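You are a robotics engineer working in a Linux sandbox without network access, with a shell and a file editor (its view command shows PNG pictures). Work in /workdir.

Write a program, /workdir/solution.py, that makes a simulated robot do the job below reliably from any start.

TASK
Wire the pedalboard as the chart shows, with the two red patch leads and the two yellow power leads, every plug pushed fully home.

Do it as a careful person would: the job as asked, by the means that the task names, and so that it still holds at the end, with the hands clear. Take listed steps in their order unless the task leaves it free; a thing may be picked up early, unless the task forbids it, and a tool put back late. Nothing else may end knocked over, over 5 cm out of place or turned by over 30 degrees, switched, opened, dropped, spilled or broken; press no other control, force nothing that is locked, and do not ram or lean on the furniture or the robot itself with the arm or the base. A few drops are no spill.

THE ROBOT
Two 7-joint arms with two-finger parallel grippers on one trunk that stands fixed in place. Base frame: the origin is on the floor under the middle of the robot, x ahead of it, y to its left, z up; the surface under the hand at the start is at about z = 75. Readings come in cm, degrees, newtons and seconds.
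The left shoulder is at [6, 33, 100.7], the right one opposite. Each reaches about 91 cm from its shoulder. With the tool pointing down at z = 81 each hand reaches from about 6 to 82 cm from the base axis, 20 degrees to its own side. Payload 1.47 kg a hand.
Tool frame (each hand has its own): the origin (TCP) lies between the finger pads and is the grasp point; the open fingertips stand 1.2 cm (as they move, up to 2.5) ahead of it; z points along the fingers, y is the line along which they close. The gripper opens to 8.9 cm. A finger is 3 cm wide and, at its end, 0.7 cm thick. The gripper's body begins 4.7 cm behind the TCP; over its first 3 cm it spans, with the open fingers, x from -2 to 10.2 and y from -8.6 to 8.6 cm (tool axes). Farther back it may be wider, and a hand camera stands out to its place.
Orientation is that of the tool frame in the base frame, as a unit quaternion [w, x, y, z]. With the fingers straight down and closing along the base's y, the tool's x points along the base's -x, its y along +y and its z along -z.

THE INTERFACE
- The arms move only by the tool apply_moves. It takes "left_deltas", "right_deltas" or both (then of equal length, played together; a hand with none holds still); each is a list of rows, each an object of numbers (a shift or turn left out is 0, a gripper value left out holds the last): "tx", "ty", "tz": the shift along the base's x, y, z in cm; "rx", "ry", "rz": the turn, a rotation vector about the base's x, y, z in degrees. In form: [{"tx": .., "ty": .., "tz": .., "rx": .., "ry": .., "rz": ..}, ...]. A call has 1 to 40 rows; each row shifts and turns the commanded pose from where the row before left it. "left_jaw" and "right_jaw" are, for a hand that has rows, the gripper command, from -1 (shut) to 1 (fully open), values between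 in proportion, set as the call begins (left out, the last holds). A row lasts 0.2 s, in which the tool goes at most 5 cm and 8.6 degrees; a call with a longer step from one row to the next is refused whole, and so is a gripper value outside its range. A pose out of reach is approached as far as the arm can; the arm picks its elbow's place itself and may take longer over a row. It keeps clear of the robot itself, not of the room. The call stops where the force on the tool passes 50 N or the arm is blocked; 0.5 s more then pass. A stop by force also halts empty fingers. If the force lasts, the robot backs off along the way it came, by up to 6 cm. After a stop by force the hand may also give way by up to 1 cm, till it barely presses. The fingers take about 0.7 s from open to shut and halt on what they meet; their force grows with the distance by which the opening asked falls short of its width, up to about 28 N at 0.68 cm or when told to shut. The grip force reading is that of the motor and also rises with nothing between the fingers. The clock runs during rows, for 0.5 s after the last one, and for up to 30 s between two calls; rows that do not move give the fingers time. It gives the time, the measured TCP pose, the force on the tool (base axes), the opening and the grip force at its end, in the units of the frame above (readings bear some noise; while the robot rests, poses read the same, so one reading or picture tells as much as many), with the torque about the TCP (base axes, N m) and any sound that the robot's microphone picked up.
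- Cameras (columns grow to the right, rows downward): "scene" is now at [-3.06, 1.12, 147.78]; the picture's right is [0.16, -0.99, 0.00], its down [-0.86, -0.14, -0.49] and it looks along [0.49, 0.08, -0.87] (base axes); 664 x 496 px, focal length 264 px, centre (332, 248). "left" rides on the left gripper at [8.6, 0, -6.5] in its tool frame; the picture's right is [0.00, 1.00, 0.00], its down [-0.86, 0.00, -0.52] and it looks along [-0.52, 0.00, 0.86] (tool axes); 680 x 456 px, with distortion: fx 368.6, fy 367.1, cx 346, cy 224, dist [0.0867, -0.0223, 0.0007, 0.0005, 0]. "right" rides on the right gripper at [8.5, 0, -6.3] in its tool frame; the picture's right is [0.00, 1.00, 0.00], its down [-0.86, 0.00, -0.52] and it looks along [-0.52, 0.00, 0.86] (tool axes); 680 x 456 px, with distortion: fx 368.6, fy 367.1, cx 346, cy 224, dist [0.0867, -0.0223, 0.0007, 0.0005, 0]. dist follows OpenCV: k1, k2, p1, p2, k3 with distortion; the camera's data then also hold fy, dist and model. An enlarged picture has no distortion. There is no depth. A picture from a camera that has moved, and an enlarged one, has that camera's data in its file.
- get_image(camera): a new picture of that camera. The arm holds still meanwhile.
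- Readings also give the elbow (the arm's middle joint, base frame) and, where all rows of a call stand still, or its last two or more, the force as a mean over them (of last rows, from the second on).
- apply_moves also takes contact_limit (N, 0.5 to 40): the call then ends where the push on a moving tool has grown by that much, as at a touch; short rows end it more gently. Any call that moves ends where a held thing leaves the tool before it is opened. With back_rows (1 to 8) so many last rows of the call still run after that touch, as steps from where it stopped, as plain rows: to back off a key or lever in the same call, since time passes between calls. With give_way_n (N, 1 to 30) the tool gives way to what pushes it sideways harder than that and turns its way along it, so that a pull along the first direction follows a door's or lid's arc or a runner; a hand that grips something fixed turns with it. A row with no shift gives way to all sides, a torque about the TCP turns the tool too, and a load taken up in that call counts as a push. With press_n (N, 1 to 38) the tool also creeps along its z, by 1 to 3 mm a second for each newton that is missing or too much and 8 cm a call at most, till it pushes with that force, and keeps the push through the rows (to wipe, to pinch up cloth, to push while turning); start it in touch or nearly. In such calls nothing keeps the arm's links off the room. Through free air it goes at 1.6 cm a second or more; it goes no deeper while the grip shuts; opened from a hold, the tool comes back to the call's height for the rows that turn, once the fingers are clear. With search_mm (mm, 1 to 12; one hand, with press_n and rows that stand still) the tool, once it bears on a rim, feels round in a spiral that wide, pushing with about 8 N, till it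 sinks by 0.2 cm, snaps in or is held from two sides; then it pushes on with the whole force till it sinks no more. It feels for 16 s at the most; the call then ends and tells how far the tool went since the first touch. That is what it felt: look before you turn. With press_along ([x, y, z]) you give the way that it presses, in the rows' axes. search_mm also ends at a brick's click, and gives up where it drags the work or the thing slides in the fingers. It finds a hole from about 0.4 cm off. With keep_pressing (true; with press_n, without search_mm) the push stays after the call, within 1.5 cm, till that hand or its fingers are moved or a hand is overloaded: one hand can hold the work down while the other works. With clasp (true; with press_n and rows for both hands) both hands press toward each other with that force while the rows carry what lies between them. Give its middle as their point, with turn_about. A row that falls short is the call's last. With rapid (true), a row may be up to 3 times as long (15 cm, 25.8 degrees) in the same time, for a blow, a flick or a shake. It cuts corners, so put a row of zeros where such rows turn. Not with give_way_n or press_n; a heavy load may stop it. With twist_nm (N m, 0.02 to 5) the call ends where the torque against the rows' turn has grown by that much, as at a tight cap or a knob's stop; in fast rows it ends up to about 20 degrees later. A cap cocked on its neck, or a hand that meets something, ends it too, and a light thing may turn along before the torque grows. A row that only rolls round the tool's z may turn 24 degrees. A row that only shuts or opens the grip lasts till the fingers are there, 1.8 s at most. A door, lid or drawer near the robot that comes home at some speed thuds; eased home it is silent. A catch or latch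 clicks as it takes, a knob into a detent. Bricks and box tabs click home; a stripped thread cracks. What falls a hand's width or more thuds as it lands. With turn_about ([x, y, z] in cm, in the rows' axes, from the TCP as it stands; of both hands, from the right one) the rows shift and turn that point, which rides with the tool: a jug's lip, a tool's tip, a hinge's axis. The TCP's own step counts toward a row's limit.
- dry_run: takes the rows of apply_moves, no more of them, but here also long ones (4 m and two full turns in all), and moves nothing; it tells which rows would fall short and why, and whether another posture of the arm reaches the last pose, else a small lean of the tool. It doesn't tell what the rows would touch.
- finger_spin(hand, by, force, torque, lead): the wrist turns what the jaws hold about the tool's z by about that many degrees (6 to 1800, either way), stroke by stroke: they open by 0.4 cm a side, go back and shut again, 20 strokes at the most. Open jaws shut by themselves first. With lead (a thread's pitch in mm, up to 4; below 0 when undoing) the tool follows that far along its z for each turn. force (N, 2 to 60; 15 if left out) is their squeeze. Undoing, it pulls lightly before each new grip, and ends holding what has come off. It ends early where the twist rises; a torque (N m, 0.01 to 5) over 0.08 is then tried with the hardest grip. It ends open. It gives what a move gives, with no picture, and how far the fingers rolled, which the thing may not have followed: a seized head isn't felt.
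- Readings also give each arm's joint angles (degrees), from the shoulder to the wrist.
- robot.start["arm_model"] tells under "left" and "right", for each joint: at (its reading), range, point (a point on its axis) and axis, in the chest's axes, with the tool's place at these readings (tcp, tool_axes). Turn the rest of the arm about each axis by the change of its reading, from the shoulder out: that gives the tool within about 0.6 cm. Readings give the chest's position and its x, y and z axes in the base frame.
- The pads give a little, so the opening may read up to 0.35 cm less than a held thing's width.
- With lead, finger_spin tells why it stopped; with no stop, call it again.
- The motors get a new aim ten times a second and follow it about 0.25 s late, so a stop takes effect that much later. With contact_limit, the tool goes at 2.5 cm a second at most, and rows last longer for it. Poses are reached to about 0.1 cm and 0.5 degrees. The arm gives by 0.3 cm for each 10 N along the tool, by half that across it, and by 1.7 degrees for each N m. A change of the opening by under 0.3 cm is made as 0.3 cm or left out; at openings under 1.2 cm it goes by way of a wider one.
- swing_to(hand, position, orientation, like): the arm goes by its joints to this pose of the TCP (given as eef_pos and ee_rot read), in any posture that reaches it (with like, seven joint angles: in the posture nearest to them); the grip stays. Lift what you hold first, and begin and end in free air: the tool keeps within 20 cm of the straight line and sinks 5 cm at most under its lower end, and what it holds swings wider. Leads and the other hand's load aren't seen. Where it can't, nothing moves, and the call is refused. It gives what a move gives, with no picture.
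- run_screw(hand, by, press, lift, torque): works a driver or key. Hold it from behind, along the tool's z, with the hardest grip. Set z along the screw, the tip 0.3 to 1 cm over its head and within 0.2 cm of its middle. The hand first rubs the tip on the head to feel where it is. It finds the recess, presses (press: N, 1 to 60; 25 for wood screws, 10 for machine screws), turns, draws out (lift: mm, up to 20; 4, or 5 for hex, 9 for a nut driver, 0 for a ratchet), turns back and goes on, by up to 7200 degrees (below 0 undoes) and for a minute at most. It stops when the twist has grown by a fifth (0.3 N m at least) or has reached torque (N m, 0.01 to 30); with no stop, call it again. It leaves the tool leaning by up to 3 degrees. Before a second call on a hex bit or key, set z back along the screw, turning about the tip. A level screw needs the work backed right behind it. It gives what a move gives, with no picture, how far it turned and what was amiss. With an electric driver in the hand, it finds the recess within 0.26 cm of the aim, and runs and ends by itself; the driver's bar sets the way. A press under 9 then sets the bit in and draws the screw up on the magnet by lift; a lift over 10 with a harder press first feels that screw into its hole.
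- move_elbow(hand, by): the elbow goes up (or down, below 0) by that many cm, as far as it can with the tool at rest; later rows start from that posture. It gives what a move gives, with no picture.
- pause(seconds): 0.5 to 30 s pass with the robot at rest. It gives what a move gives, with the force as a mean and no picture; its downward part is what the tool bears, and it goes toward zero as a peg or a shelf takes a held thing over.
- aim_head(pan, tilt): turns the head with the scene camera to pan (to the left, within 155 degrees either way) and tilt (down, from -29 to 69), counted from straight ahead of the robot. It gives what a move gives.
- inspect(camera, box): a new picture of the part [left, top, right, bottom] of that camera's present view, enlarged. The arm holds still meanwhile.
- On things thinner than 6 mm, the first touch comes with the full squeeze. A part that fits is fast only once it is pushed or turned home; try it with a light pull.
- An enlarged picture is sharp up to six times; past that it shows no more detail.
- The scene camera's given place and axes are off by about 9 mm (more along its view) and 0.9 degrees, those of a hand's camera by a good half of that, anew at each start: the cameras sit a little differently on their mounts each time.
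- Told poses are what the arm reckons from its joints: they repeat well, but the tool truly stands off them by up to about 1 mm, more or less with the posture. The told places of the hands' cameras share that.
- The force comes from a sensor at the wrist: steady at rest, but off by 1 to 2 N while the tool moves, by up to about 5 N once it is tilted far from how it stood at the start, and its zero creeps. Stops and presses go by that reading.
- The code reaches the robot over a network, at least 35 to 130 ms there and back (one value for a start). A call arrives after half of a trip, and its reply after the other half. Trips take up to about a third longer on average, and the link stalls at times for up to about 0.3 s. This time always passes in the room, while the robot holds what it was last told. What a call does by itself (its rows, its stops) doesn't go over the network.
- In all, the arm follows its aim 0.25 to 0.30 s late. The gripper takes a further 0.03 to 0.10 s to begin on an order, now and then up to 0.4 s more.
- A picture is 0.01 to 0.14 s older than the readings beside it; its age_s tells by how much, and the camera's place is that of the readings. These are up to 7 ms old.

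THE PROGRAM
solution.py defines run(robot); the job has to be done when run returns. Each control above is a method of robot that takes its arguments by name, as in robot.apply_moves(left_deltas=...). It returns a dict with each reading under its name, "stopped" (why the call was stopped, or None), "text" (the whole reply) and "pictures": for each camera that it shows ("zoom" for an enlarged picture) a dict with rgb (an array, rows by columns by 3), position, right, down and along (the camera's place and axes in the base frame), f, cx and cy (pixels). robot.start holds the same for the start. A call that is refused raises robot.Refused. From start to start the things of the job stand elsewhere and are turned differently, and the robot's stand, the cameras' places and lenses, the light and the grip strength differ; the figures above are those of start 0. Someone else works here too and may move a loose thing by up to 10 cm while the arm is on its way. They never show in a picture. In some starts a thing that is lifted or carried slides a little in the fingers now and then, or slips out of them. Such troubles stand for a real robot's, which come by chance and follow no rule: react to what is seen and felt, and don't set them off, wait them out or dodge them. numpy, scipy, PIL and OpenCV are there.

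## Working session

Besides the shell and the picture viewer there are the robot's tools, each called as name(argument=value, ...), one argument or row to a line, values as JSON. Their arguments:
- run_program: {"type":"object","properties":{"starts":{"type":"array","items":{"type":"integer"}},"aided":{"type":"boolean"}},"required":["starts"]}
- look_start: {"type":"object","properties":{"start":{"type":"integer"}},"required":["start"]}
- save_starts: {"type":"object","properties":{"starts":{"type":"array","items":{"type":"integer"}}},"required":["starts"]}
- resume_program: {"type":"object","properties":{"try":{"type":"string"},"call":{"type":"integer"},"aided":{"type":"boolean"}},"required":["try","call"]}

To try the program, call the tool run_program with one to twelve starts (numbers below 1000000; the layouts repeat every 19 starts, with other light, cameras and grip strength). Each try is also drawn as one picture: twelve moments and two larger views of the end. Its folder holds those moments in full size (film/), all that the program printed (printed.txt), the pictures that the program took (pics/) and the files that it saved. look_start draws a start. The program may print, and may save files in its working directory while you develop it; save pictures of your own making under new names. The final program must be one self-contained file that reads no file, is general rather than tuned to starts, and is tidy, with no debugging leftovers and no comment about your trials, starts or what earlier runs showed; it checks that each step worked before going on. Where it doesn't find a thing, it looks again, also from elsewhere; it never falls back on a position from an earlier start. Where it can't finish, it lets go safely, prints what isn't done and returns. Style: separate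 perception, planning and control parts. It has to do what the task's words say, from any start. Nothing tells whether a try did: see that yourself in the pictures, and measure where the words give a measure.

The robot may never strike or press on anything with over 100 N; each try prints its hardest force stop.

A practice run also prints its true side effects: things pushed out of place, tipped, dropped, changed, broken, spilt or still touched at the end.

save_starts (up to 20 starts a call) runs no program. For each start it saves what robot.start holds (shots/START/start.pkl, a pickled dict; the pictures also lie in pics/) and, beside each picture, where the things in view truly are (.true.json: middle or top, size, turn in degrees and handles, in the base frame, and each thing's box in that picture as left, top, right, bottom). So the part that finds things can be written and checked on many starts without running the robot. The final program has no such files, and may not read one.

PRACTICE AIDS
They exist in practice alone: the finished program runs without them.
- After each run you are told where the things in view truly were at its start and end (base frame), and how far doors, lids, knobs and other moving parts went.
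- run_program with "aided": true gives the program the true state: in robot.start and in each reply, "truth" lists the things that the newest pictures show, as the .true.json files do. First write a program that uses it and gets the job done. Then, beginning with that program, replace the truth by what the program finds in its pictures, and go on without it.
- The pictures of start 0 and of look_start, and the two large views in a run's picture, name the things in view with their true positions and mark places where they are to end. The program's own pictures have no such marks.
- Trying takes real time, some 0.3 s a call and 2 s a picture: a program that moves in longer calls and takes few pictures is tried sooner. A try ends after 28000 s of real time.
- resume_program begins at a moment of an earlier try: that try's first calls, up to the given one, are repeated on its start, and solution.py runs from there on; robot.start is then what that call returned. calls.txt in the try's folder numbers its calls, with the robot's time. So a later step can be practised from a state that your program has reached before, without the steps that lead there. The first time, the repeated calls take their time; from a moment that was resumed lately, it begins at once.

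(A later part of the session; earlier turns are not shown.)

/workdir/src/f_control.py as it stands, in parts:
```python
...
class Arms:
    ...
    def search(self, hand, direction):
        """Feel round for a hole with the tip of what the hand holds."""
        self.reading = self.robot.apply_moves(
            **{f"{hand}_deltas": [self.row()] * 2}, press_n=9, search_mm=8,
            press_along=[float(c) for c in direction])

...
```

run_program(
  starts=[2,21,40,59,78,97,116,135,154,173],
  aided=true,
)

```text
start 2: the program ran to its end; ended at 263 s after 173 calls; force stops 0; side effects: pedal power lead is still touched; picture: runs/046_start2/film.png
truly, at the start (base frame, cm): red patch lead middle [41.2, 9.7, 75.4]; jack plug middle [42.3, 0.1, 75.7], turned 169.0 degrees; jack plug middle [36.4, 1.3, 75.7], turned 169.0 degrees; red patch lead middle [42.3, -23.0, 75.4]; jack plug middle [36.8, -15.0, 75.7], turned 16.0 degrees; jack plug middle [42.6, -13.4, 75.7], turned 16.0 degrees; yellow power lead middle [27.5, 1.1, 75.2]; power plug middle [28.6, -10.3, 75.5], turned 177.0 degrees; power plug middle [22.6, -10.0, 75.5], turned 177.0 degrees; yellow power lead middle [26.9, -12.3, 75.3]; power plug middle [23.4, -0.8, 75.5], turned -2.0 degrees; power plug middle [29.4, -1.0, 75.5], turned -2.0 degrees; pedalboard middle [53.7, -2.6, 79.7], turned -89.0 degrees
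truly, at the end (base frame, cm): red patch lead middle [41.2, 9.7, 75.4]; jack plug middle [42.3, 0.1, 75.7], turned 169.0 degrees; jack plug middle [36.4, 1.3, 75.7], turned 169.0 degrees; red patch lead middle [38.7, -1.8, 79.2]; yellow power lead middle [27.5, 1.1, 75.2]; power plug middle [26.4, -9.7, 75.5], turned 156.0 degrees; power plug middle [22.6, -10.0, 75.5], turned 177.0 degrees; yellow power lead middle [26.9, -12.3, 75.3]; power plug middle [23.4, -0.8, 75.5], turned -2.0 degrees; power plug middle [29.3, -1.0, 75.5], turned -3.0 degrees; pedalboard middle [53.7, -2.6, 79.7], turned -89.0 degrees

start 21: the program ran to its end; ended at 281 s after 173 calls; force stops 0; side effects: pedal power b is still touched; picture: runs/046_start21/film.png
truly, at the start (base frame, cm): red patch lead middle [41.2, 9.7, 75.4]; jack plug middle [42.3, 0.1, 75.7], turned 169.0 degrees; jack plug middle [36.4, 1.3, 75.7], turned 169.0 degrees; red patch lead middle [42.3, -23.0, 75.4]; jack plug middle [36.8, -15.0, 75.7], turned 16.0 degrees; jack plug middle [42.6, -13.4, 75.7], turned 16.0 degrees; yellow power lead middle [27.5, 1.1, 75.2]; power plug middle [28.6, -10.3, 75.5], turned 177.0 degrees; power plug middle [22.6, -10.0, 75.5], turned 177.0 degrees; yellow power lead middle [26.9, -12.3, 75.3]; power plug middle [23.4, -0.8, 75.5], turned -2.0 degrees; power plug middle [29.4, -1.0, 75.5], turned -2.0 degrees; pedalboard middle [53.7, -2.6, 79.7], turned -89.0 degrees
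truly, at the end (base frame, cm): red patch lead middle [41.2, 9.7, 75.4]; jack plug middle [42.3, 0.1, 75.7], turned 169.0 degrees; jack plug middle [36.4, 1.3, 75.7], turned 169.0 degrees; red patch lead middle [38.7, -1.8, 79.2]; yellow power lead middle [28.4, -1.0, 75.2]; power plug middle [22.8, -10.5, 75.5], turned 141.0 degrees; power plug middle [21.1, -9.9, 75.5], turned 163.0 degrees; yellow power lead middle [24.1, -13.9, 75.7]; power plug middle [23.9, -1.2, 75.5], turned -14.0 degrees; power plug middle [29.0, -4.5, 75.8], turned -7.0 degrees; pedalboard middle [53.7, -2.6, 79.7], turned -89.0 degrees

start 40: the program ran to its end; ended at 315 s after 181 calls; force stops 0; side effects: pedal power b is still touched; picture: runs/046_start40/film.png
truly, at the start (base frame, cm): red patch lead middle [41.2, 9.7, 75.4]; jack plug middle [42.3, 0.1, 75.7], turned 169.0 degrees; jack plug middle [36.4, 1.3, 75.7], turned 169.0 degrees; red patch lead middle [42.3, -23.0, 75.4]; jack plug middle [36.8, -15.0, 75.7], turned 16.0 degrees; jack plug middle [42.6, -13.4, 75.7], turned 16.0 degrees; yellow power lead middle [27.5, 1.1, 75.2]; power plug middle [28.6, -10.3, 75.5], turned 177.0 degrees; power plug middle [22.6, -10.0, 75.5], turned 177.0 degrees; yellow power lead middle [26.9, -12.3, 75.3]; power plug middle [23.4, -0.8, 75.5], turned -2.0 degrees; power plug middle [29.4, -1.0, 75.5], turned -2.0 degrees; pedalboard middle [53.7, -2.6, 79.7], turned -89.0 degrees; purple key switch middle [40.7, -47.8, 76.5], turned -180.0 degrees; orange key switch middle [49.1, -47.8, 76.5], turned -90.0 degrees; wiring chart middle [75.8, 2.8, 88.3], turned -98.0 degrees
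truly, at the end (base frame, cm): red patch lead middle [41.2, 9.7, 75.4]; jack plug middle [42.3, 0.1, 75.7], turned 169.0 degrees; jack plug middle [36.4, 1.3, 75.7], turned 169.0 degrees; red patch lead middle [38.7, -1.7, 79.2]; jack plug middle [46.9, -5.2, 80.4], turned -89.0 degrees; jack plug middle [47.0, -0.4, 80.4], turned -89.0 degrees; yellow power lead middle [28.3, -0.2, 75.2]; power plug middle [23.2, -10.1, 75.5], turned 152.0 degrees; power plug middle [21.4, -9.5, 75.5], turned 160.0 degrees; yellow power lead middle [27.2, -4.5, 113.0]; power plug middle [28.2, -3.8, 92.3], turned 10.0 degrees; power plug middle [28.3, -10.1, 127.3], turned 173.0 degrees; pedalboard middle [53.7, -2.6, 79.7], turned -89.0 degrees

start 59: the program ran to its end; ended at 295 s after 174 calls; force stops 0; side effects: pedal power b is still touched; picture: runs/046_start59/film.png
truly, at the start (base frame, cm): red patch lead middle [41.2, 9.7, 75.4]; jack plug middle [42.3, 0.1, 75.7], turned 169.0 degrees; jack plug middle [36.4, 1.3, 75.7], turned 169.0 degrees; red patch lead middle [42.3, -23.0, 75.4]; jack plug middle [36.8, -15.0, 75.7], turned 16.0 degrees; jack plug middle [42.6, -13.4, 75.7], turned 16.0 degrees; yellow power lead middle [27.5, 1.1, 75.2]; power plug middle [28.6, -10.3, 75.5], turned 177.0 degrees; power plug middle [22.6, -10.0, 75.5], turned 177.0 degrees; yellow power lead middle [26.9, -12.3, 75.3]; power plug middle [23.4, -0.8, 75.5], turned -2.0 degrees; power plug middle [29.4, -1.0, 75.5], turned -2.0 degrees; pedalboard middle [53.7, -2.6, 79.7], turned -89.0 degrees; purple key switch middle [40.7, -47.8, 76.5], turned -180.0 degrees; orange key switch middle [49.1, -47.8, 76.5], turned -90.0 degrees; switch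 rack middle [44.9, -50.0, 75.5], turned -90.0 degrees
truly, at the end (base frame, cm): red patch lead middle [41.2, 9.7, 75.4]; jack plug middle [42.3, 0.1, 75.7], turned 169.0 degrees; jack plug middle [36.4, 1.3, 75.7], turned 169.0 degrees; red patch lead middle [38.7, -1.7, 79.2]; jack plug middle [47.0, -5.2, 80.4], turned -89.0 degrees; jack plug middle [46.9, -0.4, 80.4], turned -89.0 degrees; yellow power lead middle [20.3, 1.7, 68.5]; power plug middle [27.6, -10.9, 75.6], turned -41.0 degrees; yellow power lead middle [27.2, -4.6, 113.0]; power plug middle [28.3, -4.1, 92.3], turned 1.0 degrees; power plug middle [28.5, -10.3, 127.4], turned 180.0 degrees; pedalboard middle [53.7, -2.6, 79.7], turned -89.0 degrees

start 78: the program ran to its end; ended at 258 s after 154 calls; force stops 0; side effects: pedal power b is still touched; picture: runs/046_start78/film.png
truly, at the start (base frame, cm): red patch lead middle [41.2, 9.7, 75.4]; jack plug middle [42.3, 0.1, 75.7], turned 169.0 degrees; jack plug middle [36.4, 1.3, 75.7], turned 169.0 degrees; red patch lead middle [42.3, -23.0, 75.4]; jack plug middle [36.8, -15.0, 75.7], turned 16.0 degrees; jack plug middle [42.6, -13.4, 75.7], turned 16.0 degrees; yellow power lead middle [27.5, 1.1, 75.2]; power plug middle [28.6, -10.3, 75.5], turned 177.0 degrees; power plug middle [22.6, -10.0, 75.5], turned 177.0 degrees; yellow power lead middle [26.9, -12.3, 75.3]; power plug middle [23.4, -0.8, 75.5], turned -2.0 degrees; power plug middle [29.4, -1.0, 75.5], turned -2.0 degrees; pedalboard middle [53.7, -2.6, 79.7], turned -89.0 degrees; purple key switch middle [40.7, -47.8, 76.5], turned -180.0 degrees; orange key switch middle [49.1, -47.8, 76.5], turned -90.0 degrees; switch rack middle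 [44.9, -50.0, 75.5], turned -90.0 degrees
truly, at the end (base frame, cm): red patch lead middle [41.2, 9.7, 75.4]; jack plug middle [42.3, 0.1, 75.7], turned 169.0 degrees; jack plug middle [36.4, 1.3, 75.7], turned 169.0 degrees; red patch lead middle [35.5, -8.0, 77.4]; jack plug middle [46.9, -5.2, 80.4], turned -89.0 degrees; jack plug middle [36.3, -19.9, 75.7], turned -159.0 degrees; yellow power lead middle [27.4, -4.1, 112.9]; power plug middle [28.6, -3.8, 92.2], turned -6.0 degrees; power plug middle [28.5, -10.0, 127.2], turned -179.0 degrees; pedalboard middle [53.7, -2.6, 79.7], turned -89.0 degrees

start 97: the program ran to its end; ended at 310 s after 179 calls; force stops 0; side effects: pedal power a is still touched; picture: runs/046_start97/film.png
truly, at the start (base frame, cm): red patch lead middle [41.2, 9.7, 75.4]; jack plug middle [42.3, 0.1, 75.7], turned 169.0 degrees; jack plug middle [36.4, 1.3, 75.7], turned 169.0 degrees; red patch lead middle [42.3, -23.0, 75.4]; jack plug middle [36.8, -15.0, 75.7], turned 16.0 degrees; jack plug middle [42.6, -13.4, 75.7], turned 16.0 degrees; yellow power lead middle [27.5, 1.1, 75.2]; power plug middle [28.6, -10.3, 75.5], turned 177.0 degrees; power plug middle [22.6, -10.0, 75.5], turned 177.0 degrees; yellow power lead middle [26.9, -12.3, 75.3]; power plug middle [23.4, -0.8, 75.5], turned -2.0 degrees; power plug middle [29.4, -1.0, 75.5], turned -2.0 degrees; pedalboard middle [53.7, -2.6, 79.7], turned -89.0 degrees; purple key switch middle [40.7, -47.8, 76.5], turned -180.0 degrees; orange key switch middle [49.1, -47.8, 76.5], turned -90.0 degrees; switch rack middle [44.9, -50.0, 75.5], turned -90.0 degrees
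truly, at the end (base frame, cm): red patch lead middle [41.2, 9.7, 75.4]; jack plug middle [42.3, 0.1, 75.7], turned 169.0 degrees; jack plug middle [36.4, 1.3, 75.7], turned 169.0 degrees; red patch lead middle [38.8, -1.5, 79.1]; jack plug middle [47.0, -5.2, 80.4], turned -89.0 degrees; jack plug middle [46.8, -0.4, 80.4], turned -89.0 degrees; yellow power lead middle [27.3, 4.1, 112.9]; power plug middle [28.4, 10.1, 127.5], turned -1.0 degrees; power plug middle [28.5, 3.7, 92.3], turned -175.0 degrees; yellow power lead middle [29.2, -10.6, 75.3]; power plug middle [28.7, 0.8, 75.5], turned -19.0 degrees; power plug middle [32.7, 0.6, 75.5], turned -12.0 degrees; purple key switch middle [40.7, -47.8, 76.5], turned -180.0 degrees; blue key switch middle [44.9, -52.2, 76.5], turned 0.0 degrees; switch rack middle [44.9, -50.0, 75.5], turned -90.0 degrees; orange key switch middle [49.1, -47.8, 76.5], turned -90.0 degrees

start 116: the program ran to its end; ended at 308 s after 180 calls; force stops 0; side effects: pedal power b is still touched; picture: runs/046_start116/film.png
truly, at the start (base frame, cm): red patch lead middle [41.2, 9.7, 75.4]; jack plug middle [42.3, 0.1, 75.7], turned 169.0 degrees; jack plug middle [36.4, 1.3, 75.7], turned 169.0 degrees; red patch lead middle [42.3, -23.0, 75.4]; jack plug middle [36.8, -15.0, 75.7], turned 16.0 degrees; jack plug middle [42.6, -13.4, 75.7], turned 16.0 degrees; yellow power lead middle [27.5, 1.1, 75.2]; power plug middle [28.6, -10.3, 75.5], turned 177.0 degrees; power plug middle [22.6, -10.0, 75.5], turned 177.0 degrees; yellow power lead middle [26.9, -12.3, 75.3]; power plug middle [23.4, -0.8, 75.5], turned -2.0 degrees; power plug middle [29.4, -1.0, 75.5], turned -2.0 degrees; pedalboard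 middle [53.7, -2.7, 79.7], turned -89.0 degrees; wiring chart middle [75.8, 2.8, 88.3], turned -98.0 degrees
truly, at the end (base frame, cm): red patch lead middle [41.2, 9.7, 75.4]; jack plug middle [42.3, 0.1, 75.7], turned 169.0 degrees; jack plug middle [36.4, 1.3, 75.7], turned 169.0 degrees; red patch lead middle [38.8, -1.7, 79.2]; jack plug middle [47.1, -5.2, 80.4], turned -89.0 degrees; jack plug middle [47.0, -0.4, 80.4], turned -89.0 degrees; yellow power lead middle [28.6, -0.7, 75.2]; power plug middle [27.3, -12.9, 75.5], turned 170.0 degrees; power plug middle [22.6, -10.0, 75.5], turned 176.0 degrees; yellow power lead middle [27.2, -4.6, 113.0]; power plug middle [28.2, -4.1, 92.3], turned 0.0 degrees; power plug middle [28.5, -10.3, 127.2], turned -178.0 degrees; pedalboard middle [53.7, -2.7, 79.7], turned -89.0 degrees

start 135: the program ran to its end; ended at 297 s after 177 calls; force stops 0; side effects: pedal power b is still touched; picture: runs/046_start135/film.png
truly, at the start (base frame, cm): red patch lead middle [41.2, 9.7, 75.4]; jack plug middle [42.3, 0.1, 75.7], turned 169.0 degrees; jack plug middle [36.4, 1.3, 75.7], turned 169.0 degrees; red patch lead middle [42.3, -23.0, 75.4]; jack plug middle [36.8, -15.0, 75.7], turned 16.0 degrees; jack plug middle [42.6, -13.4, 75.7], turned 16.0 degrees; yellow power lead middle [27.5, 1.1, 75.2]; power plug middle [28.6, -10.3, 75.5], turned 177.0 degrees; power plug middle [22.6, -10.0, 75.5], turned 177.0 degrees; yellow power lead middle [26.9, -12.3, 75.3]; power plug middle [23.4, -0.8, 75.5], turned -2.0 degrees; power plug middle [29.4, -1.0, 75.5], turned -2.0 degrees; pedalboard middle [53.7, -2.6, 79.7], turned -89.0 degrees; purple key switch middle [40.7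, -47.8, 76.5], turned -180.0 degrees; orange key switch middle [49.1, -47.8, 76.5], turned -90.0 degrees; switch rack middle [44.9, -50.0, 75.5], turned -90.0 degrees
truly, at the end (base frame, cm): red patch lead middle [41.2, 9.7, 75.4]; jack plug middle [42.3, 0.1, 75.7], turned 169.0 degrees; jack plug middle [36.4, 1.3, 75.7], turned 169.0 degrees; red patch lead middle [38.7, -1.8, 79.1]; jack plug middle [47.0, -5.2, 80.4], turned -89.0 degrees; jack plug middle [47.0, -0.4, 80.4], turned -89.0 degrees; yellow power lead middle [28.6, -0.6, 75.2]; power plug middle [24.5, -11.1, 75.5], turned 157.0 degrees; power plug middle [23.2, -10.6, 75.5], turned 171.0 degrees; yellow power lead middle [27.6, -4.3, 113.0]; power plug middle [28.6, -3.8, 92.3], turned 2.0 degrees; power plug middle [28.8, -10.0, 127.3], turned -179.0 degrees; pedalboard middle [53.7, -2.6, 79.7], turned -89.0 degrees

start 154: the program ran to its end; ended at 297 s after 174 calls; force stops 0; side effects: pedal power b on the floor; pedal power b is still touched; picture: runs/046_start154/film.png
truly, at the start (base frame, cm): red patch lead middle [41.2, 9.7, 75.4]; jack plug middle [42.3, 0.1, 75.7], turned 169.0 degrees; jack plug middle [36.4, 1.3, 75.7], turned 169.0 degrees; red patch lead middle [42.3, -23.0, 75.4]; jack plug middle [36.8, -15.0, 75.7], turned 16.0 degrees; jack plug middle [42.6, -13.4, 75.7], turned 16.0 degrees; yellow power lead middle [27.5, 1.1, 75.2]; power plug middle [28.6, -10.3, 75.5], turned 177.0 degrees; power plug middle [22.6, -10.0, 75.5], turned 177.0 degrees; yellow power lead middle [26.9, -12.3, 75.3]; power plug middle [23.4, -0.8, 75.5], turned -2.0 degrees; power plug middle [29.4, -1.0, 75.5], turned -2.0 degrees; pedalboard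 middle [53.7, -2.6, 79.7], turned -89.0 degrees; purple key switch middle [40.7, -47.8, 76.5], turned -180.0 degrees; orange key switch middle [49.1, -47.8, 76.5], turned -90.0 degrees; switch rack middle [44.9, -50.0, 75.5], turned -90.0 degrees
truly, at the end (base frame, cm): red patch lead middle [41.2, 9.7, 75.4]; jack plug middle [42.3, 0.1, 75.7], turned 169.0 degrees; jack plug middle [36.4, 1.3, 75.7], turned 169.0 degrees; red patch lead middle [38.7, -1.8, 79.2]; jack plug middle [47.0, -5.2, 80.4], turned -89.0 degrees; jack plug middle [47.0, -0.4, 80.4], turned -88.0 degrees; yellow power lead middle [27.2, -4.5, 112.9]; power plug middle [28.2, -4.0, 92.2], turned 1.0 degrees; power plug middle [28.4, -10.2, 127.4], turned 180.0 degrees; pedalboard middle [53.7, -2.6, 79.7], turned -89.0 degrees

start 173: the program ran to its end; ended at 298 s after 177 calls; force stops 0; side effects: pedal power b is still touched; picture: runs/046_start173/film.png
truly, at the start (base frame, cm): red patch lead middle [41.2, 9.7, 75.4]; jack plug middle [42.3, 0.1, 75.7], turned 169.0 degrees; jack plug middle [36.4, 1.3, 75.7], turned 169.0 degrees; red patch lead middle [42.3, -23.0, 75.4]; jack plug middle [36.8, -15.0, 75.7], turned 16.0 degrees; jack plug middle [42.6, -13.4, 75.7], turned 16.0 degrees; yellow power lead middle [27.5, 1.1, 75.2]; power plug middle [28.6, -10.3, 75.5], turned 177.0 degrees; power plug middle [22.6, -10.0, 75.5], turned 177.0 degrees; yellow power lead middle [26.9, -12.3, 75.3]; power plug middle [23.4, -0.8, 75.5], turned -2.0 degrees; power plug middle [29.4, -1.0, 75.5], turned -2.0 degrees; pedalboard middle [53.7, -2.6, 79.7], turned -89.0 degrees
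truly, at the end (base frame, cm): red patch lead middle [41.2, 9.7, 75.4]; jack plug middle [42.3, 0.1, 75.7], turned 169.0 degrees; jack plug middle [36.4, 1.3, 75.7], turned 169.0 degrees; red patch lead middle [38.8, -1.6, 79.2]; jack plug middle [47.1, -5.2, 80.4], turned -89.0 degrees; jack plug middle [47.0, -0.4, 80.4], turned -89.0 degrees; yellow power lead middle [27.7, -3.7, 113.2]; power plug middle [28.6, -3.4, 92.5], turned 85.0 degrees; power plug middle [28.5, -9.5, 127.6], turned 177.0 degrees; pedalboard middle [53.7, -2.6, 79.7], turned -89.0 degrees
```

```bash
cd /workdir && for s in 2 21 40 59 78 97 116 135 154 173; do echo == $s; grep -E "^(VARIANT|STEP y|SURVEY [3-9]|  TROUBLE|  z |  \[)" runs/046_start$s/log.txt | tail -n +3 | sed -E "s/\{.*//; s/board [-0-9. ]+//; s/'r:\((4|10)\.[0-9],[56][^']*',? ?//; s/call [0-9]+ t [0-9.]+//" | grep -v '^  \[.*stopped' | cut -c1-150; done; python3 - <<'E' 2>/dev/null
import cv2, numpy as np, glob,re
ims=[]
for s in (2,21,40,59,78,97,116,135,154,173):
    t=open(f'runs/046_start{s}/log.txt').read()
    v=re.search(r'VARIANT.*',t).group(0)
    for n in ('standoff','took'):
        im=cv2.imread(f'runs/046_start{s}/{n}.jpg')
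        if im is None: im=np.zeros((456,680,3),np.uint8)
        c=cv2.resize(im,(400,290),interpolation=cv2.INTER_AREA)
        cv2.putText(c,f'{s} {v[8:]}',(3,14),0,0.45,(0,255,255),1); ims.append(c)
cv2.imwrite('w/t.png',np.vstack([np.hstack(ims[i:i+4]) for i in range(0,len(ims),4)]))
E
```

```text
== 2
VARIANT u 10.5 aside 22
SURVEY 3  ['r:delay IN-(11.7,-15.1,-68)', 'y:(24.2,1.4,88)-(18.3,1.1,86)', 'y:(25.0,-5.6,-96)-(20.9,-5.4,-117)'] 
SURVEY 4  ['r:chorus OUT-delay IN', 'y:(20.9,-5.4,-117)-(25.0,-5.6,-96)', 'y:(24.2,1.4,88)-(18.3,1.1,86)'] 
STEP y (18.3,1.1,86) right 88/2.1 AHEAD4.0 -> delay DC+supply 12V HANG w181 @(19.0,-0.8)  c22.0
  TROUBLE 172 stopped in row 11 (right hand): the force on the tool changed by as much as was asked; the commanded pose now lies on the row's line, as
== 21
VARIANT u 12 aside 22
SURVEY 3  ['r:delay IN-(12.4,-14.9,-71)', 'y:(24.2,1.5,88)-(18.2,1.1,88)', 'y:(25.0,-5.7,-96)-(20.4,-5.7,-111)'] 
SURVEY 4  ['r:chorus OUT-delay IN', 'y:(20.4,-5.7,-111)-(25.0,-5.7,-96)', 'y:(24.2,1.5,88)-(18.2,1.1,88)'] 
STEP y (18.2,1.1,88) right 89/2.1 AHEAD6.0 -> delay DC+supply 12V HANG w181 @(19.0,-0.8)  c21.9
  TROUBLE 169 stopped in row 12 (right hand): the force on the tool changed by as much as was asked; the commanded pose now lies on the row's line, as
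  TROUBLE 172 the fingers shut to 0.0 cm
== 40
VARIANT u 10.5 aside 22
SURVEY 3  ['r:delay IN-(11.8,-15.1,-67)', 'y:(24.2,1.5,88)-(18.2,1.2,89)', 'y:(19.0,-6.1,-96)-(25.0,-5.7,-96)'] 
SURVEY 4  ['r:chorus OUT-delay IN', 'y:(24.2,1.5,89)-(18.2,1.2,88)', 'y:(19.0,-6.1,-95)-(25.0,-5.7,-96)'] 
STEP y (18.2,1.2,88) right 90/2.1 AHEAD6.0 -> delay DC+supply 12V HANG w180 @(19.0,-0.8)  c23.3
  TROUBLE 173 stopped in row 12 (right hand): the force on the tool changed by as much as was asked; the commanded pose now lies on the row's line, as
  z 0.3100000000000023 [-0.6  0.2  0. ]
== 59
VARIANT u 10.5 aside 22
SURVEY 3  ['r:delay IN-(11.6,-15.0,-68)', 'y:(19.0,-6.1,-96)-(25.0,-5.6,-96)', 'y:(24.1,1.4,88)-(18.2,1.1,88)'] 
SURVEY 4  ['r:chorus OUT-delay IN', 'y:(18.1,1.1,88)-(24.1,1.4,89)', 'y:(25.0,-5.6,-96)-(19.0,-6.1,-95)'] 
STEP y (18.1,1.1,88) right 90/2.1 AHEAD6.0 -> delay DC+supply 12V HANG w179 @(19.0,-0.8)  c22.3
  TROUBLE 166 stopped in row 13 (right hand): the force on the tool changed by as much as was asked; the commanded pose now lies on the row's line, as
  z 0.060000000000002274 [ 0.4  0.  -0.4]
== 78
VARIANT u 12 aside 22
  TROUBLE 60 stopped in row 2 (right hand): the held thing left the tool; the commanded pose is now the measured one
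SURVEY 3  ['r:(4.6,-12.9,106)-(10.5,-14.5,106)', 'y:(24.2,1.5,87)-(18.2,1.2,88)', 'y:(19.0,-6.1,-96)-(25.0,-5.6,-96)'] 
SURVEY 4  ['r:delay IN-(12.4,-14.8,-71)', 'y:(24.2,1.5,88)-(18.2,1.1,89)', 'y:(19.0,-6.1,-96)-(25.0,-5.6,-96)'] 
STEP y (18.2,1.1,89) right 90/2.1 AHEAD6.0 -> delay DC+supply 12V HANG w182 @(19.0,-0.9)  c47.0
  TROUBLE 146 stopped in row 11 (right hand): the force on the tool changed by as much as was asked; the commanded pose now lies on the row's line, as
  z 0.3100000000000023 [0.2 0.3 0.7]
  [151] ['heard: thud']
== 97
VARIANT u 10.5 aside 24
SURVEY 3  ['r:delay IN-(11.7,-14.1,-65)', 'y:(24.2,1.4,88)-(18.2,1.1,89)', 'y:(19.0,-6.1,-96)-(25.0,-5.6,-95)'] 
SURVEY 4  ['r:chorus OUT-delay IN', 'y:(24.2,1.4,88)-(18.2,1.1,89)', 'y:(19.0,-6.1,-96)-(25.0,-5.6,-95)'] 
STEP y (19.0,-6.1,-96) left -95/2.1 AHEAD6.0 -> delay DC+supply 12V HANG w-182 @(18.8,7.2)  c28.4
  TROUBLE 171 stopped in row 12 (left hand): the force on the tool changed by as much as was asked; the commanded pose now lies on the row's line, as 
  z 0.20999999999999375 [ 0.4 -0.3  0.3]
== 116
VARIANT u 12 aside 24
SURVEY 3  ['r:delay IN-(12.1,-15.4,-72)', 'y:(24.2,1.5,89)-(18.2,1.1,88)', 'y:(19.1,-6.1,-96)-(25.0,-5.6,-96)'] 
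SURVEY 4  ['r:chorus OUT-delay IN', 'y:(24.2,1.5,89)-(18.2,1.2,88)', 'y:(19.1,-6.1,-97)-(25.0,-5.7,-95)'] 
STEP y (18.2,1.2,88) right 89/2.1 AHEAD6.0 -> delay DC+supply 12V HANG w179 @(19.0,-0.8)  c24.9
  TROUBLE 172 stopped in row 12 (right hand): the force on the tool changed by as much as was asked; the commanded pose now lies on the row's line, as
  z 0.28000000000000114 [-0.1 -0.2 -0.2]
== 135
VARIANT u 10.5 aside 22
SURVEY 3  ['r:delay IN-(11.8,-14.4,-66)', 'y:(24.2,1.5,88)-(18.2,1.1,89)', 'y:(25.0,-5.7,-95)-(20.2,-5.7,-108)'] 
SURVEY 4  ['r:chorus OUT-delay IN', 'y:(20.2,-5.7,-109)-(25.0,-5.7,-96)', 'y:(24.2,1.5,88)-(18.3,1.1,89)'] 
STEP y (18.3,1.1,89) right 90/2.1 AHEAD6.0 -> delay DC+supply 12V HANG w182 @(19.0,-0.8)  c21.6
  TROUBLE 169 stopped in row 11 (right hand): the force on the tool changed by as much as was asked; the commanded pose now lies on the row's line, as
  z 0.2600000000000051 [0.2 0.  0.7]
== 154
VARIANT u 12 aside 26
SURVEY 3  ['r:delay IN-(12.2,-15.1,-72)', 'y:(24.2,1.4,88)-(18.2,1.1,89)', 'y:(19.0,-6.1,-96)-(25.0,-5.7,-95)'] 
SURVEY 4  ['r:chorus OUT-delay IN', 'y:(24.2,1.4,89)-(18.2,1.1,88)', 'y:(19.0,-6.1,-96)-(25.0,-5.7,-95)'] 
STEP y (18.2,1.1,88) right 90/2.1 AHEAD6.0 -> delay DC+supply 12V HANG w181 @(19.0,-0.8)  c22.3
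  TROUBLE 166 stopped in row 12 (right hand): the force on the tool changed by as much as was asked; the commanded pose now lies on the row's line, as
  z 0.12999999999999545 [-0.2  0.7  0.2]
  [171] ['heard: thud, thud']
== 173
VARIANT u 12 aside 26
SURVEY 3  ['r:delay IN-(12.2,-14.9,-72)', 'y:(24.2,1.4,89)-(18.2,1.1,89)', 'y:(19.0,-6.1,-95)-(25.0,-5.6,-96)'] 
SURVEY 4  ['r:chorus OUT-delay IN', 'y:(24.2,1.4,88)-(18.2,1.1,89)', 'y:(19.0,-6.1,-96)-(25.0,-5.6,-96)'] 
STEP y (18.2,1.1,89) right 90/2.1 AHEAD6.0 -> delay DC+supply 12V HANG w180 @(19.0,-0.9)  c21.9
  TROUBLE 169 stopped in row 12 (right hand): the force on the tool changed by as much as was asked; the commanded pose now lies on the row's line, as
  z 0.3100000000000023 [-0.4  0.  -0.1]
  [174] ['heard: thud']
```

View /workdir/w/t.png

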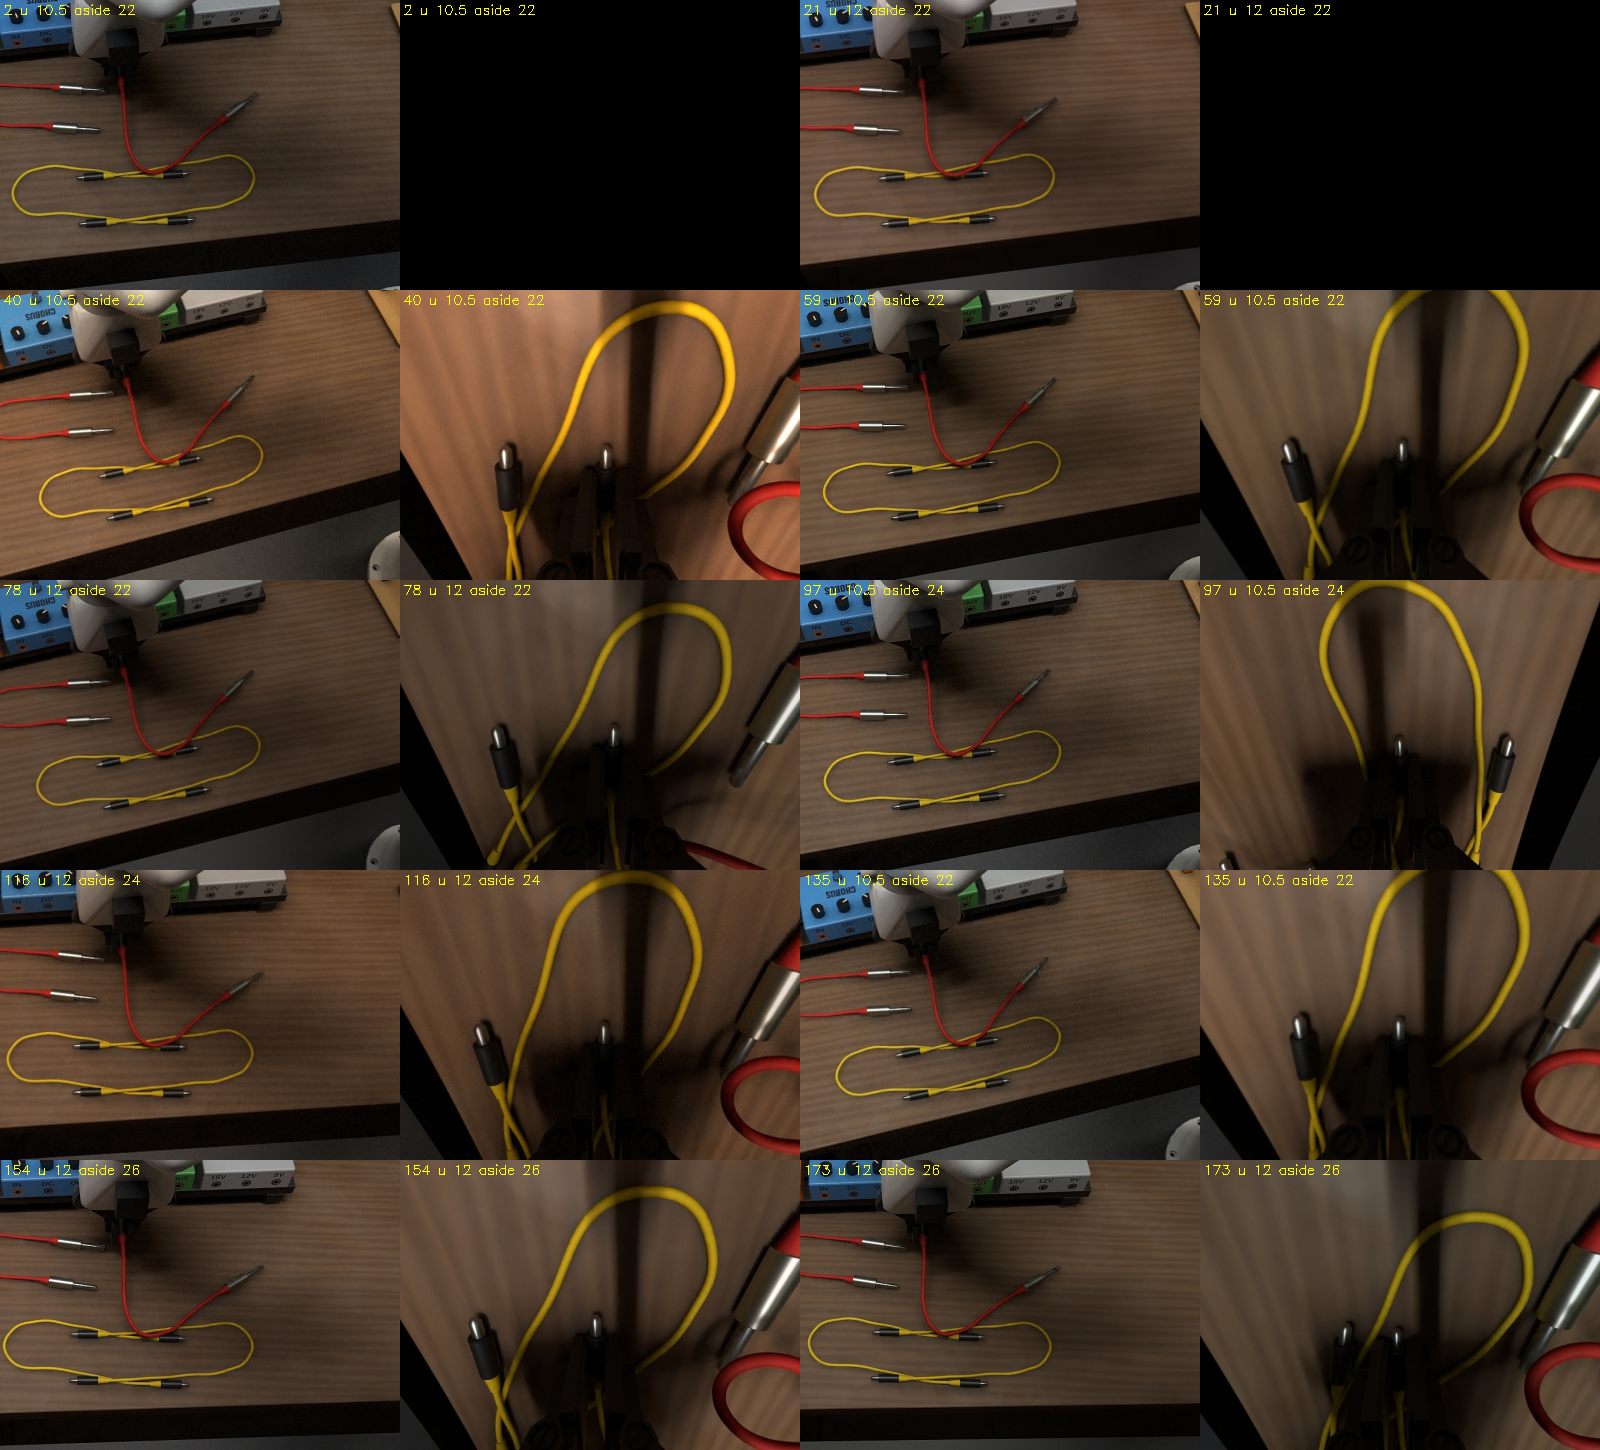

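```bash
cd /workdir && for s in 2 21 40 59 78 97 116 135 154 173; do echo $s $(grep -h "^CAL" runs/045_start$s/log.txt runs/046_start$s/log.txt | awk 'NR%2==0{print $3}') $(grep -h TROUBLE runs/046_start$s/log.txt | head -n1 | cut -c12-50) ; done; grep -h "^CAL" runs/04[024]_*/log.txt | awk 'NR%2==0{print $3}' | sort | uniq -c | tr '\n' ' '; python3 - <<'E'
import cv2,glob
f=sorted(glob.glob('/workdir/runs/046_start116/pics/*_right.png'))[-2]
g=sorted(glob.glob('/workdir/runs/046_start97/pics/*_left.png'))[-2]
import numpy as np
a=[cv2.resize(cv2.imread(x)[60:330,230:500],None,fx=3,fy=3,interpolation=cv2.INTER_CUBIC) for x in (f,g)]
cv2.imwrite('/workdir/w/t.png',np.clip(np.hstack(a)*1.7,0,255).astype(np.uint8))
E
```

```text
2 75.02 75.04 2 stopped in row 10 (left hand): the fo
21 75.03 75.04 1 stopped in row 10 (left hand): the fo
40 75.00 75.01 2 stopped in row 10 (left hand): the fo
59 75.00 75.01 1 stopped in row 10 (left hand): the fo
78 75.02 75.03 1 stopped in row 10 (left hand): the fo
97 75.00 74.98 1 stopped in row 10 (left hand): the fo
116 75.04 75.01 4 stopped in row 10 (left hand): the fo
135 75.03 75.03 1 stopped in row 11 (left hand): the fo
154 75.02 75.02 1 stopped in row 10 (left hand): the fo
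173 75.02 75.03 4 stopped in row 11 (left hand): the fo
      1 74.96       3 74.99       3 75.00       5 75.01       5 75.02       4 75.03       3 75.04       2 75.05       2 75.07       1 75.08       1 75.10 
```

View /workdir/w/t.png

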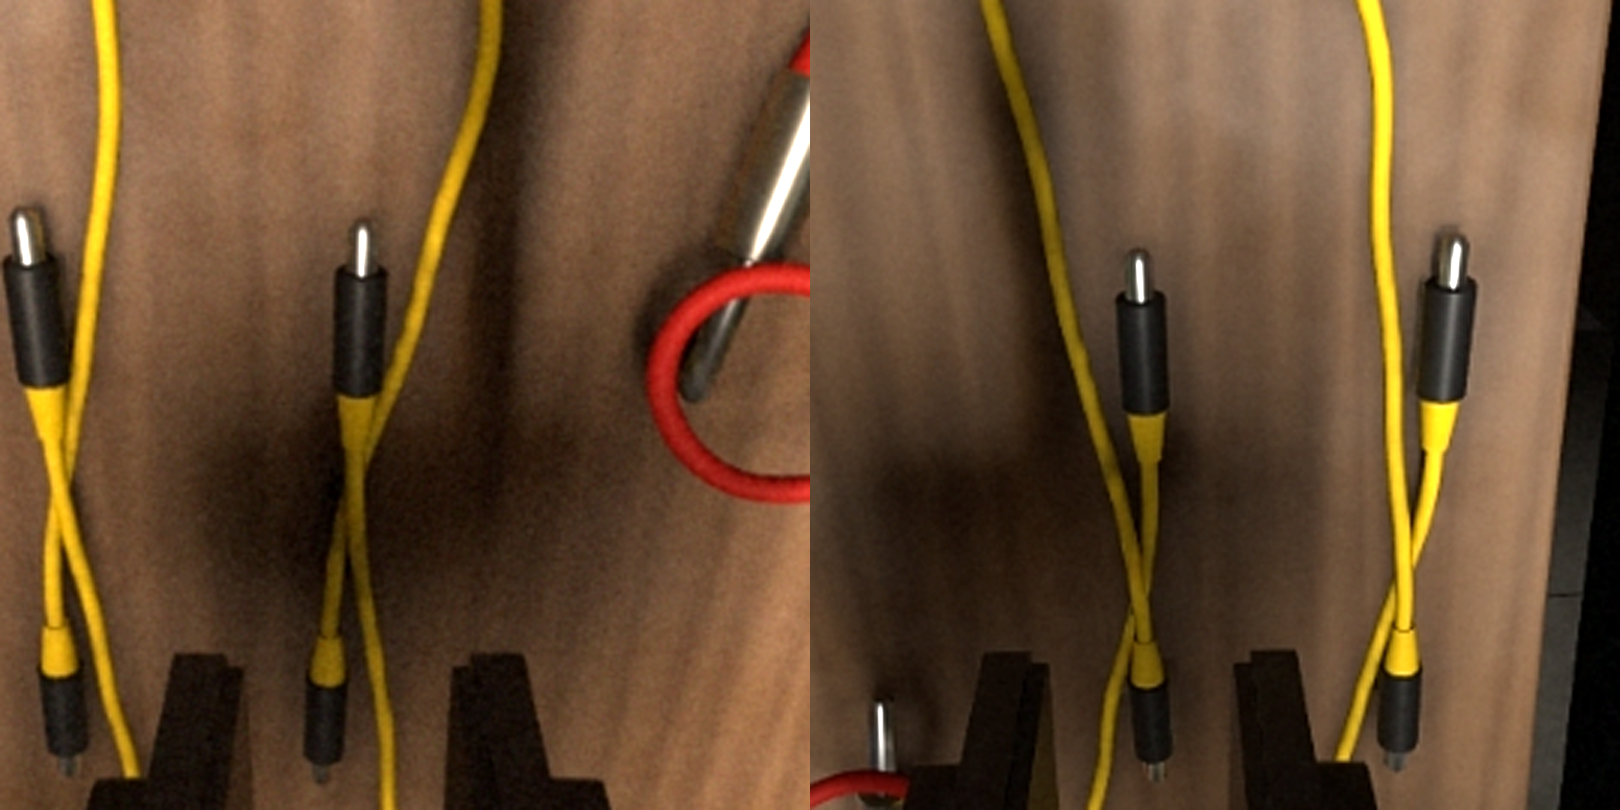

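```bash
cd /workdir && ls && wc -l src/*.py && diff -r src w/src_042 | head -150
```

```text
__pycache__
build.sh
pics
runs
shots
solution.py
src
start0
w
   233 src/a_geometry.py
   170 src/b_board.py
    60 src/c_chart.py
   460 src/d_leads.py
   676 src/e_plan.py
   586 src/f_control.py
  2185 total
diff -r src/f_control.py w/src_042/f_control.py
106,108c106,108
<         now, goal = self.pose(hand), PARKED[hand]
<         if np.linalg.norm(now.position - goal.position) > 1:
<             self.move(hand, now.at_height(max(now.position[2], TABLE_Z + 18)), goal)
---
>         now = self.pose(hand)
>         if np.linalg.norm(now.position - PARKED[hand].position) > 1:
>             self.move(hand, now.at_height(max(now.position[2], TABLE_Z + 18)), PARKED[hand])
110,112c110,112
<             turn = np.roll(Rotation.from_matrix(goal.axes).as_quat(), 1)
<             self.reading = self.robot.swing_to(hand=hand, position=goal.position.tolist(),
<                                                orientation=turn.tolist(), like=PARKED_JOINTS)
---
>             self.reading = self.robot.swing_to(
>                 hand=hand, position=list(self.reading[f"{hand}_eef_pos"]),
>                 orientation=list(self.reading[f"{hand}_ee_rot"]), like=PARKED_JOINTS)
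264,267d263
<     def touch_down(self, hand, pose):
<         """Lower the fingers onto the table at about a pose, so that no cable fits under them."""
<         self.come_down(hand, pose.at_height(self.eyes.board.table + FINGER_REACH - 0.5), 0.75)
< 
300c296
<             self.touch_down(hand, pose)
---
>             self.come_down(hand, pose.shifted(-0.1 * UP), 0.3)
305a302,303
>         overlap = plug.neck[2] - pose.position[2] + FINGER_REACH
>         self.come_down(hand, pose.shifted(grasp.ahead * plug.axis), max(0.15, overlap - 0.15))
307d304
<             self.touch_down(hand, pose.shifted(grasp.ahead * plug.axis))
309,311d305
<         else:
<             overlap = plug.neck[2] - pose.position[2] + FINGER_REACH
<             self.come_down(hand, pose, max(0.15, overlap - 0.15))
```

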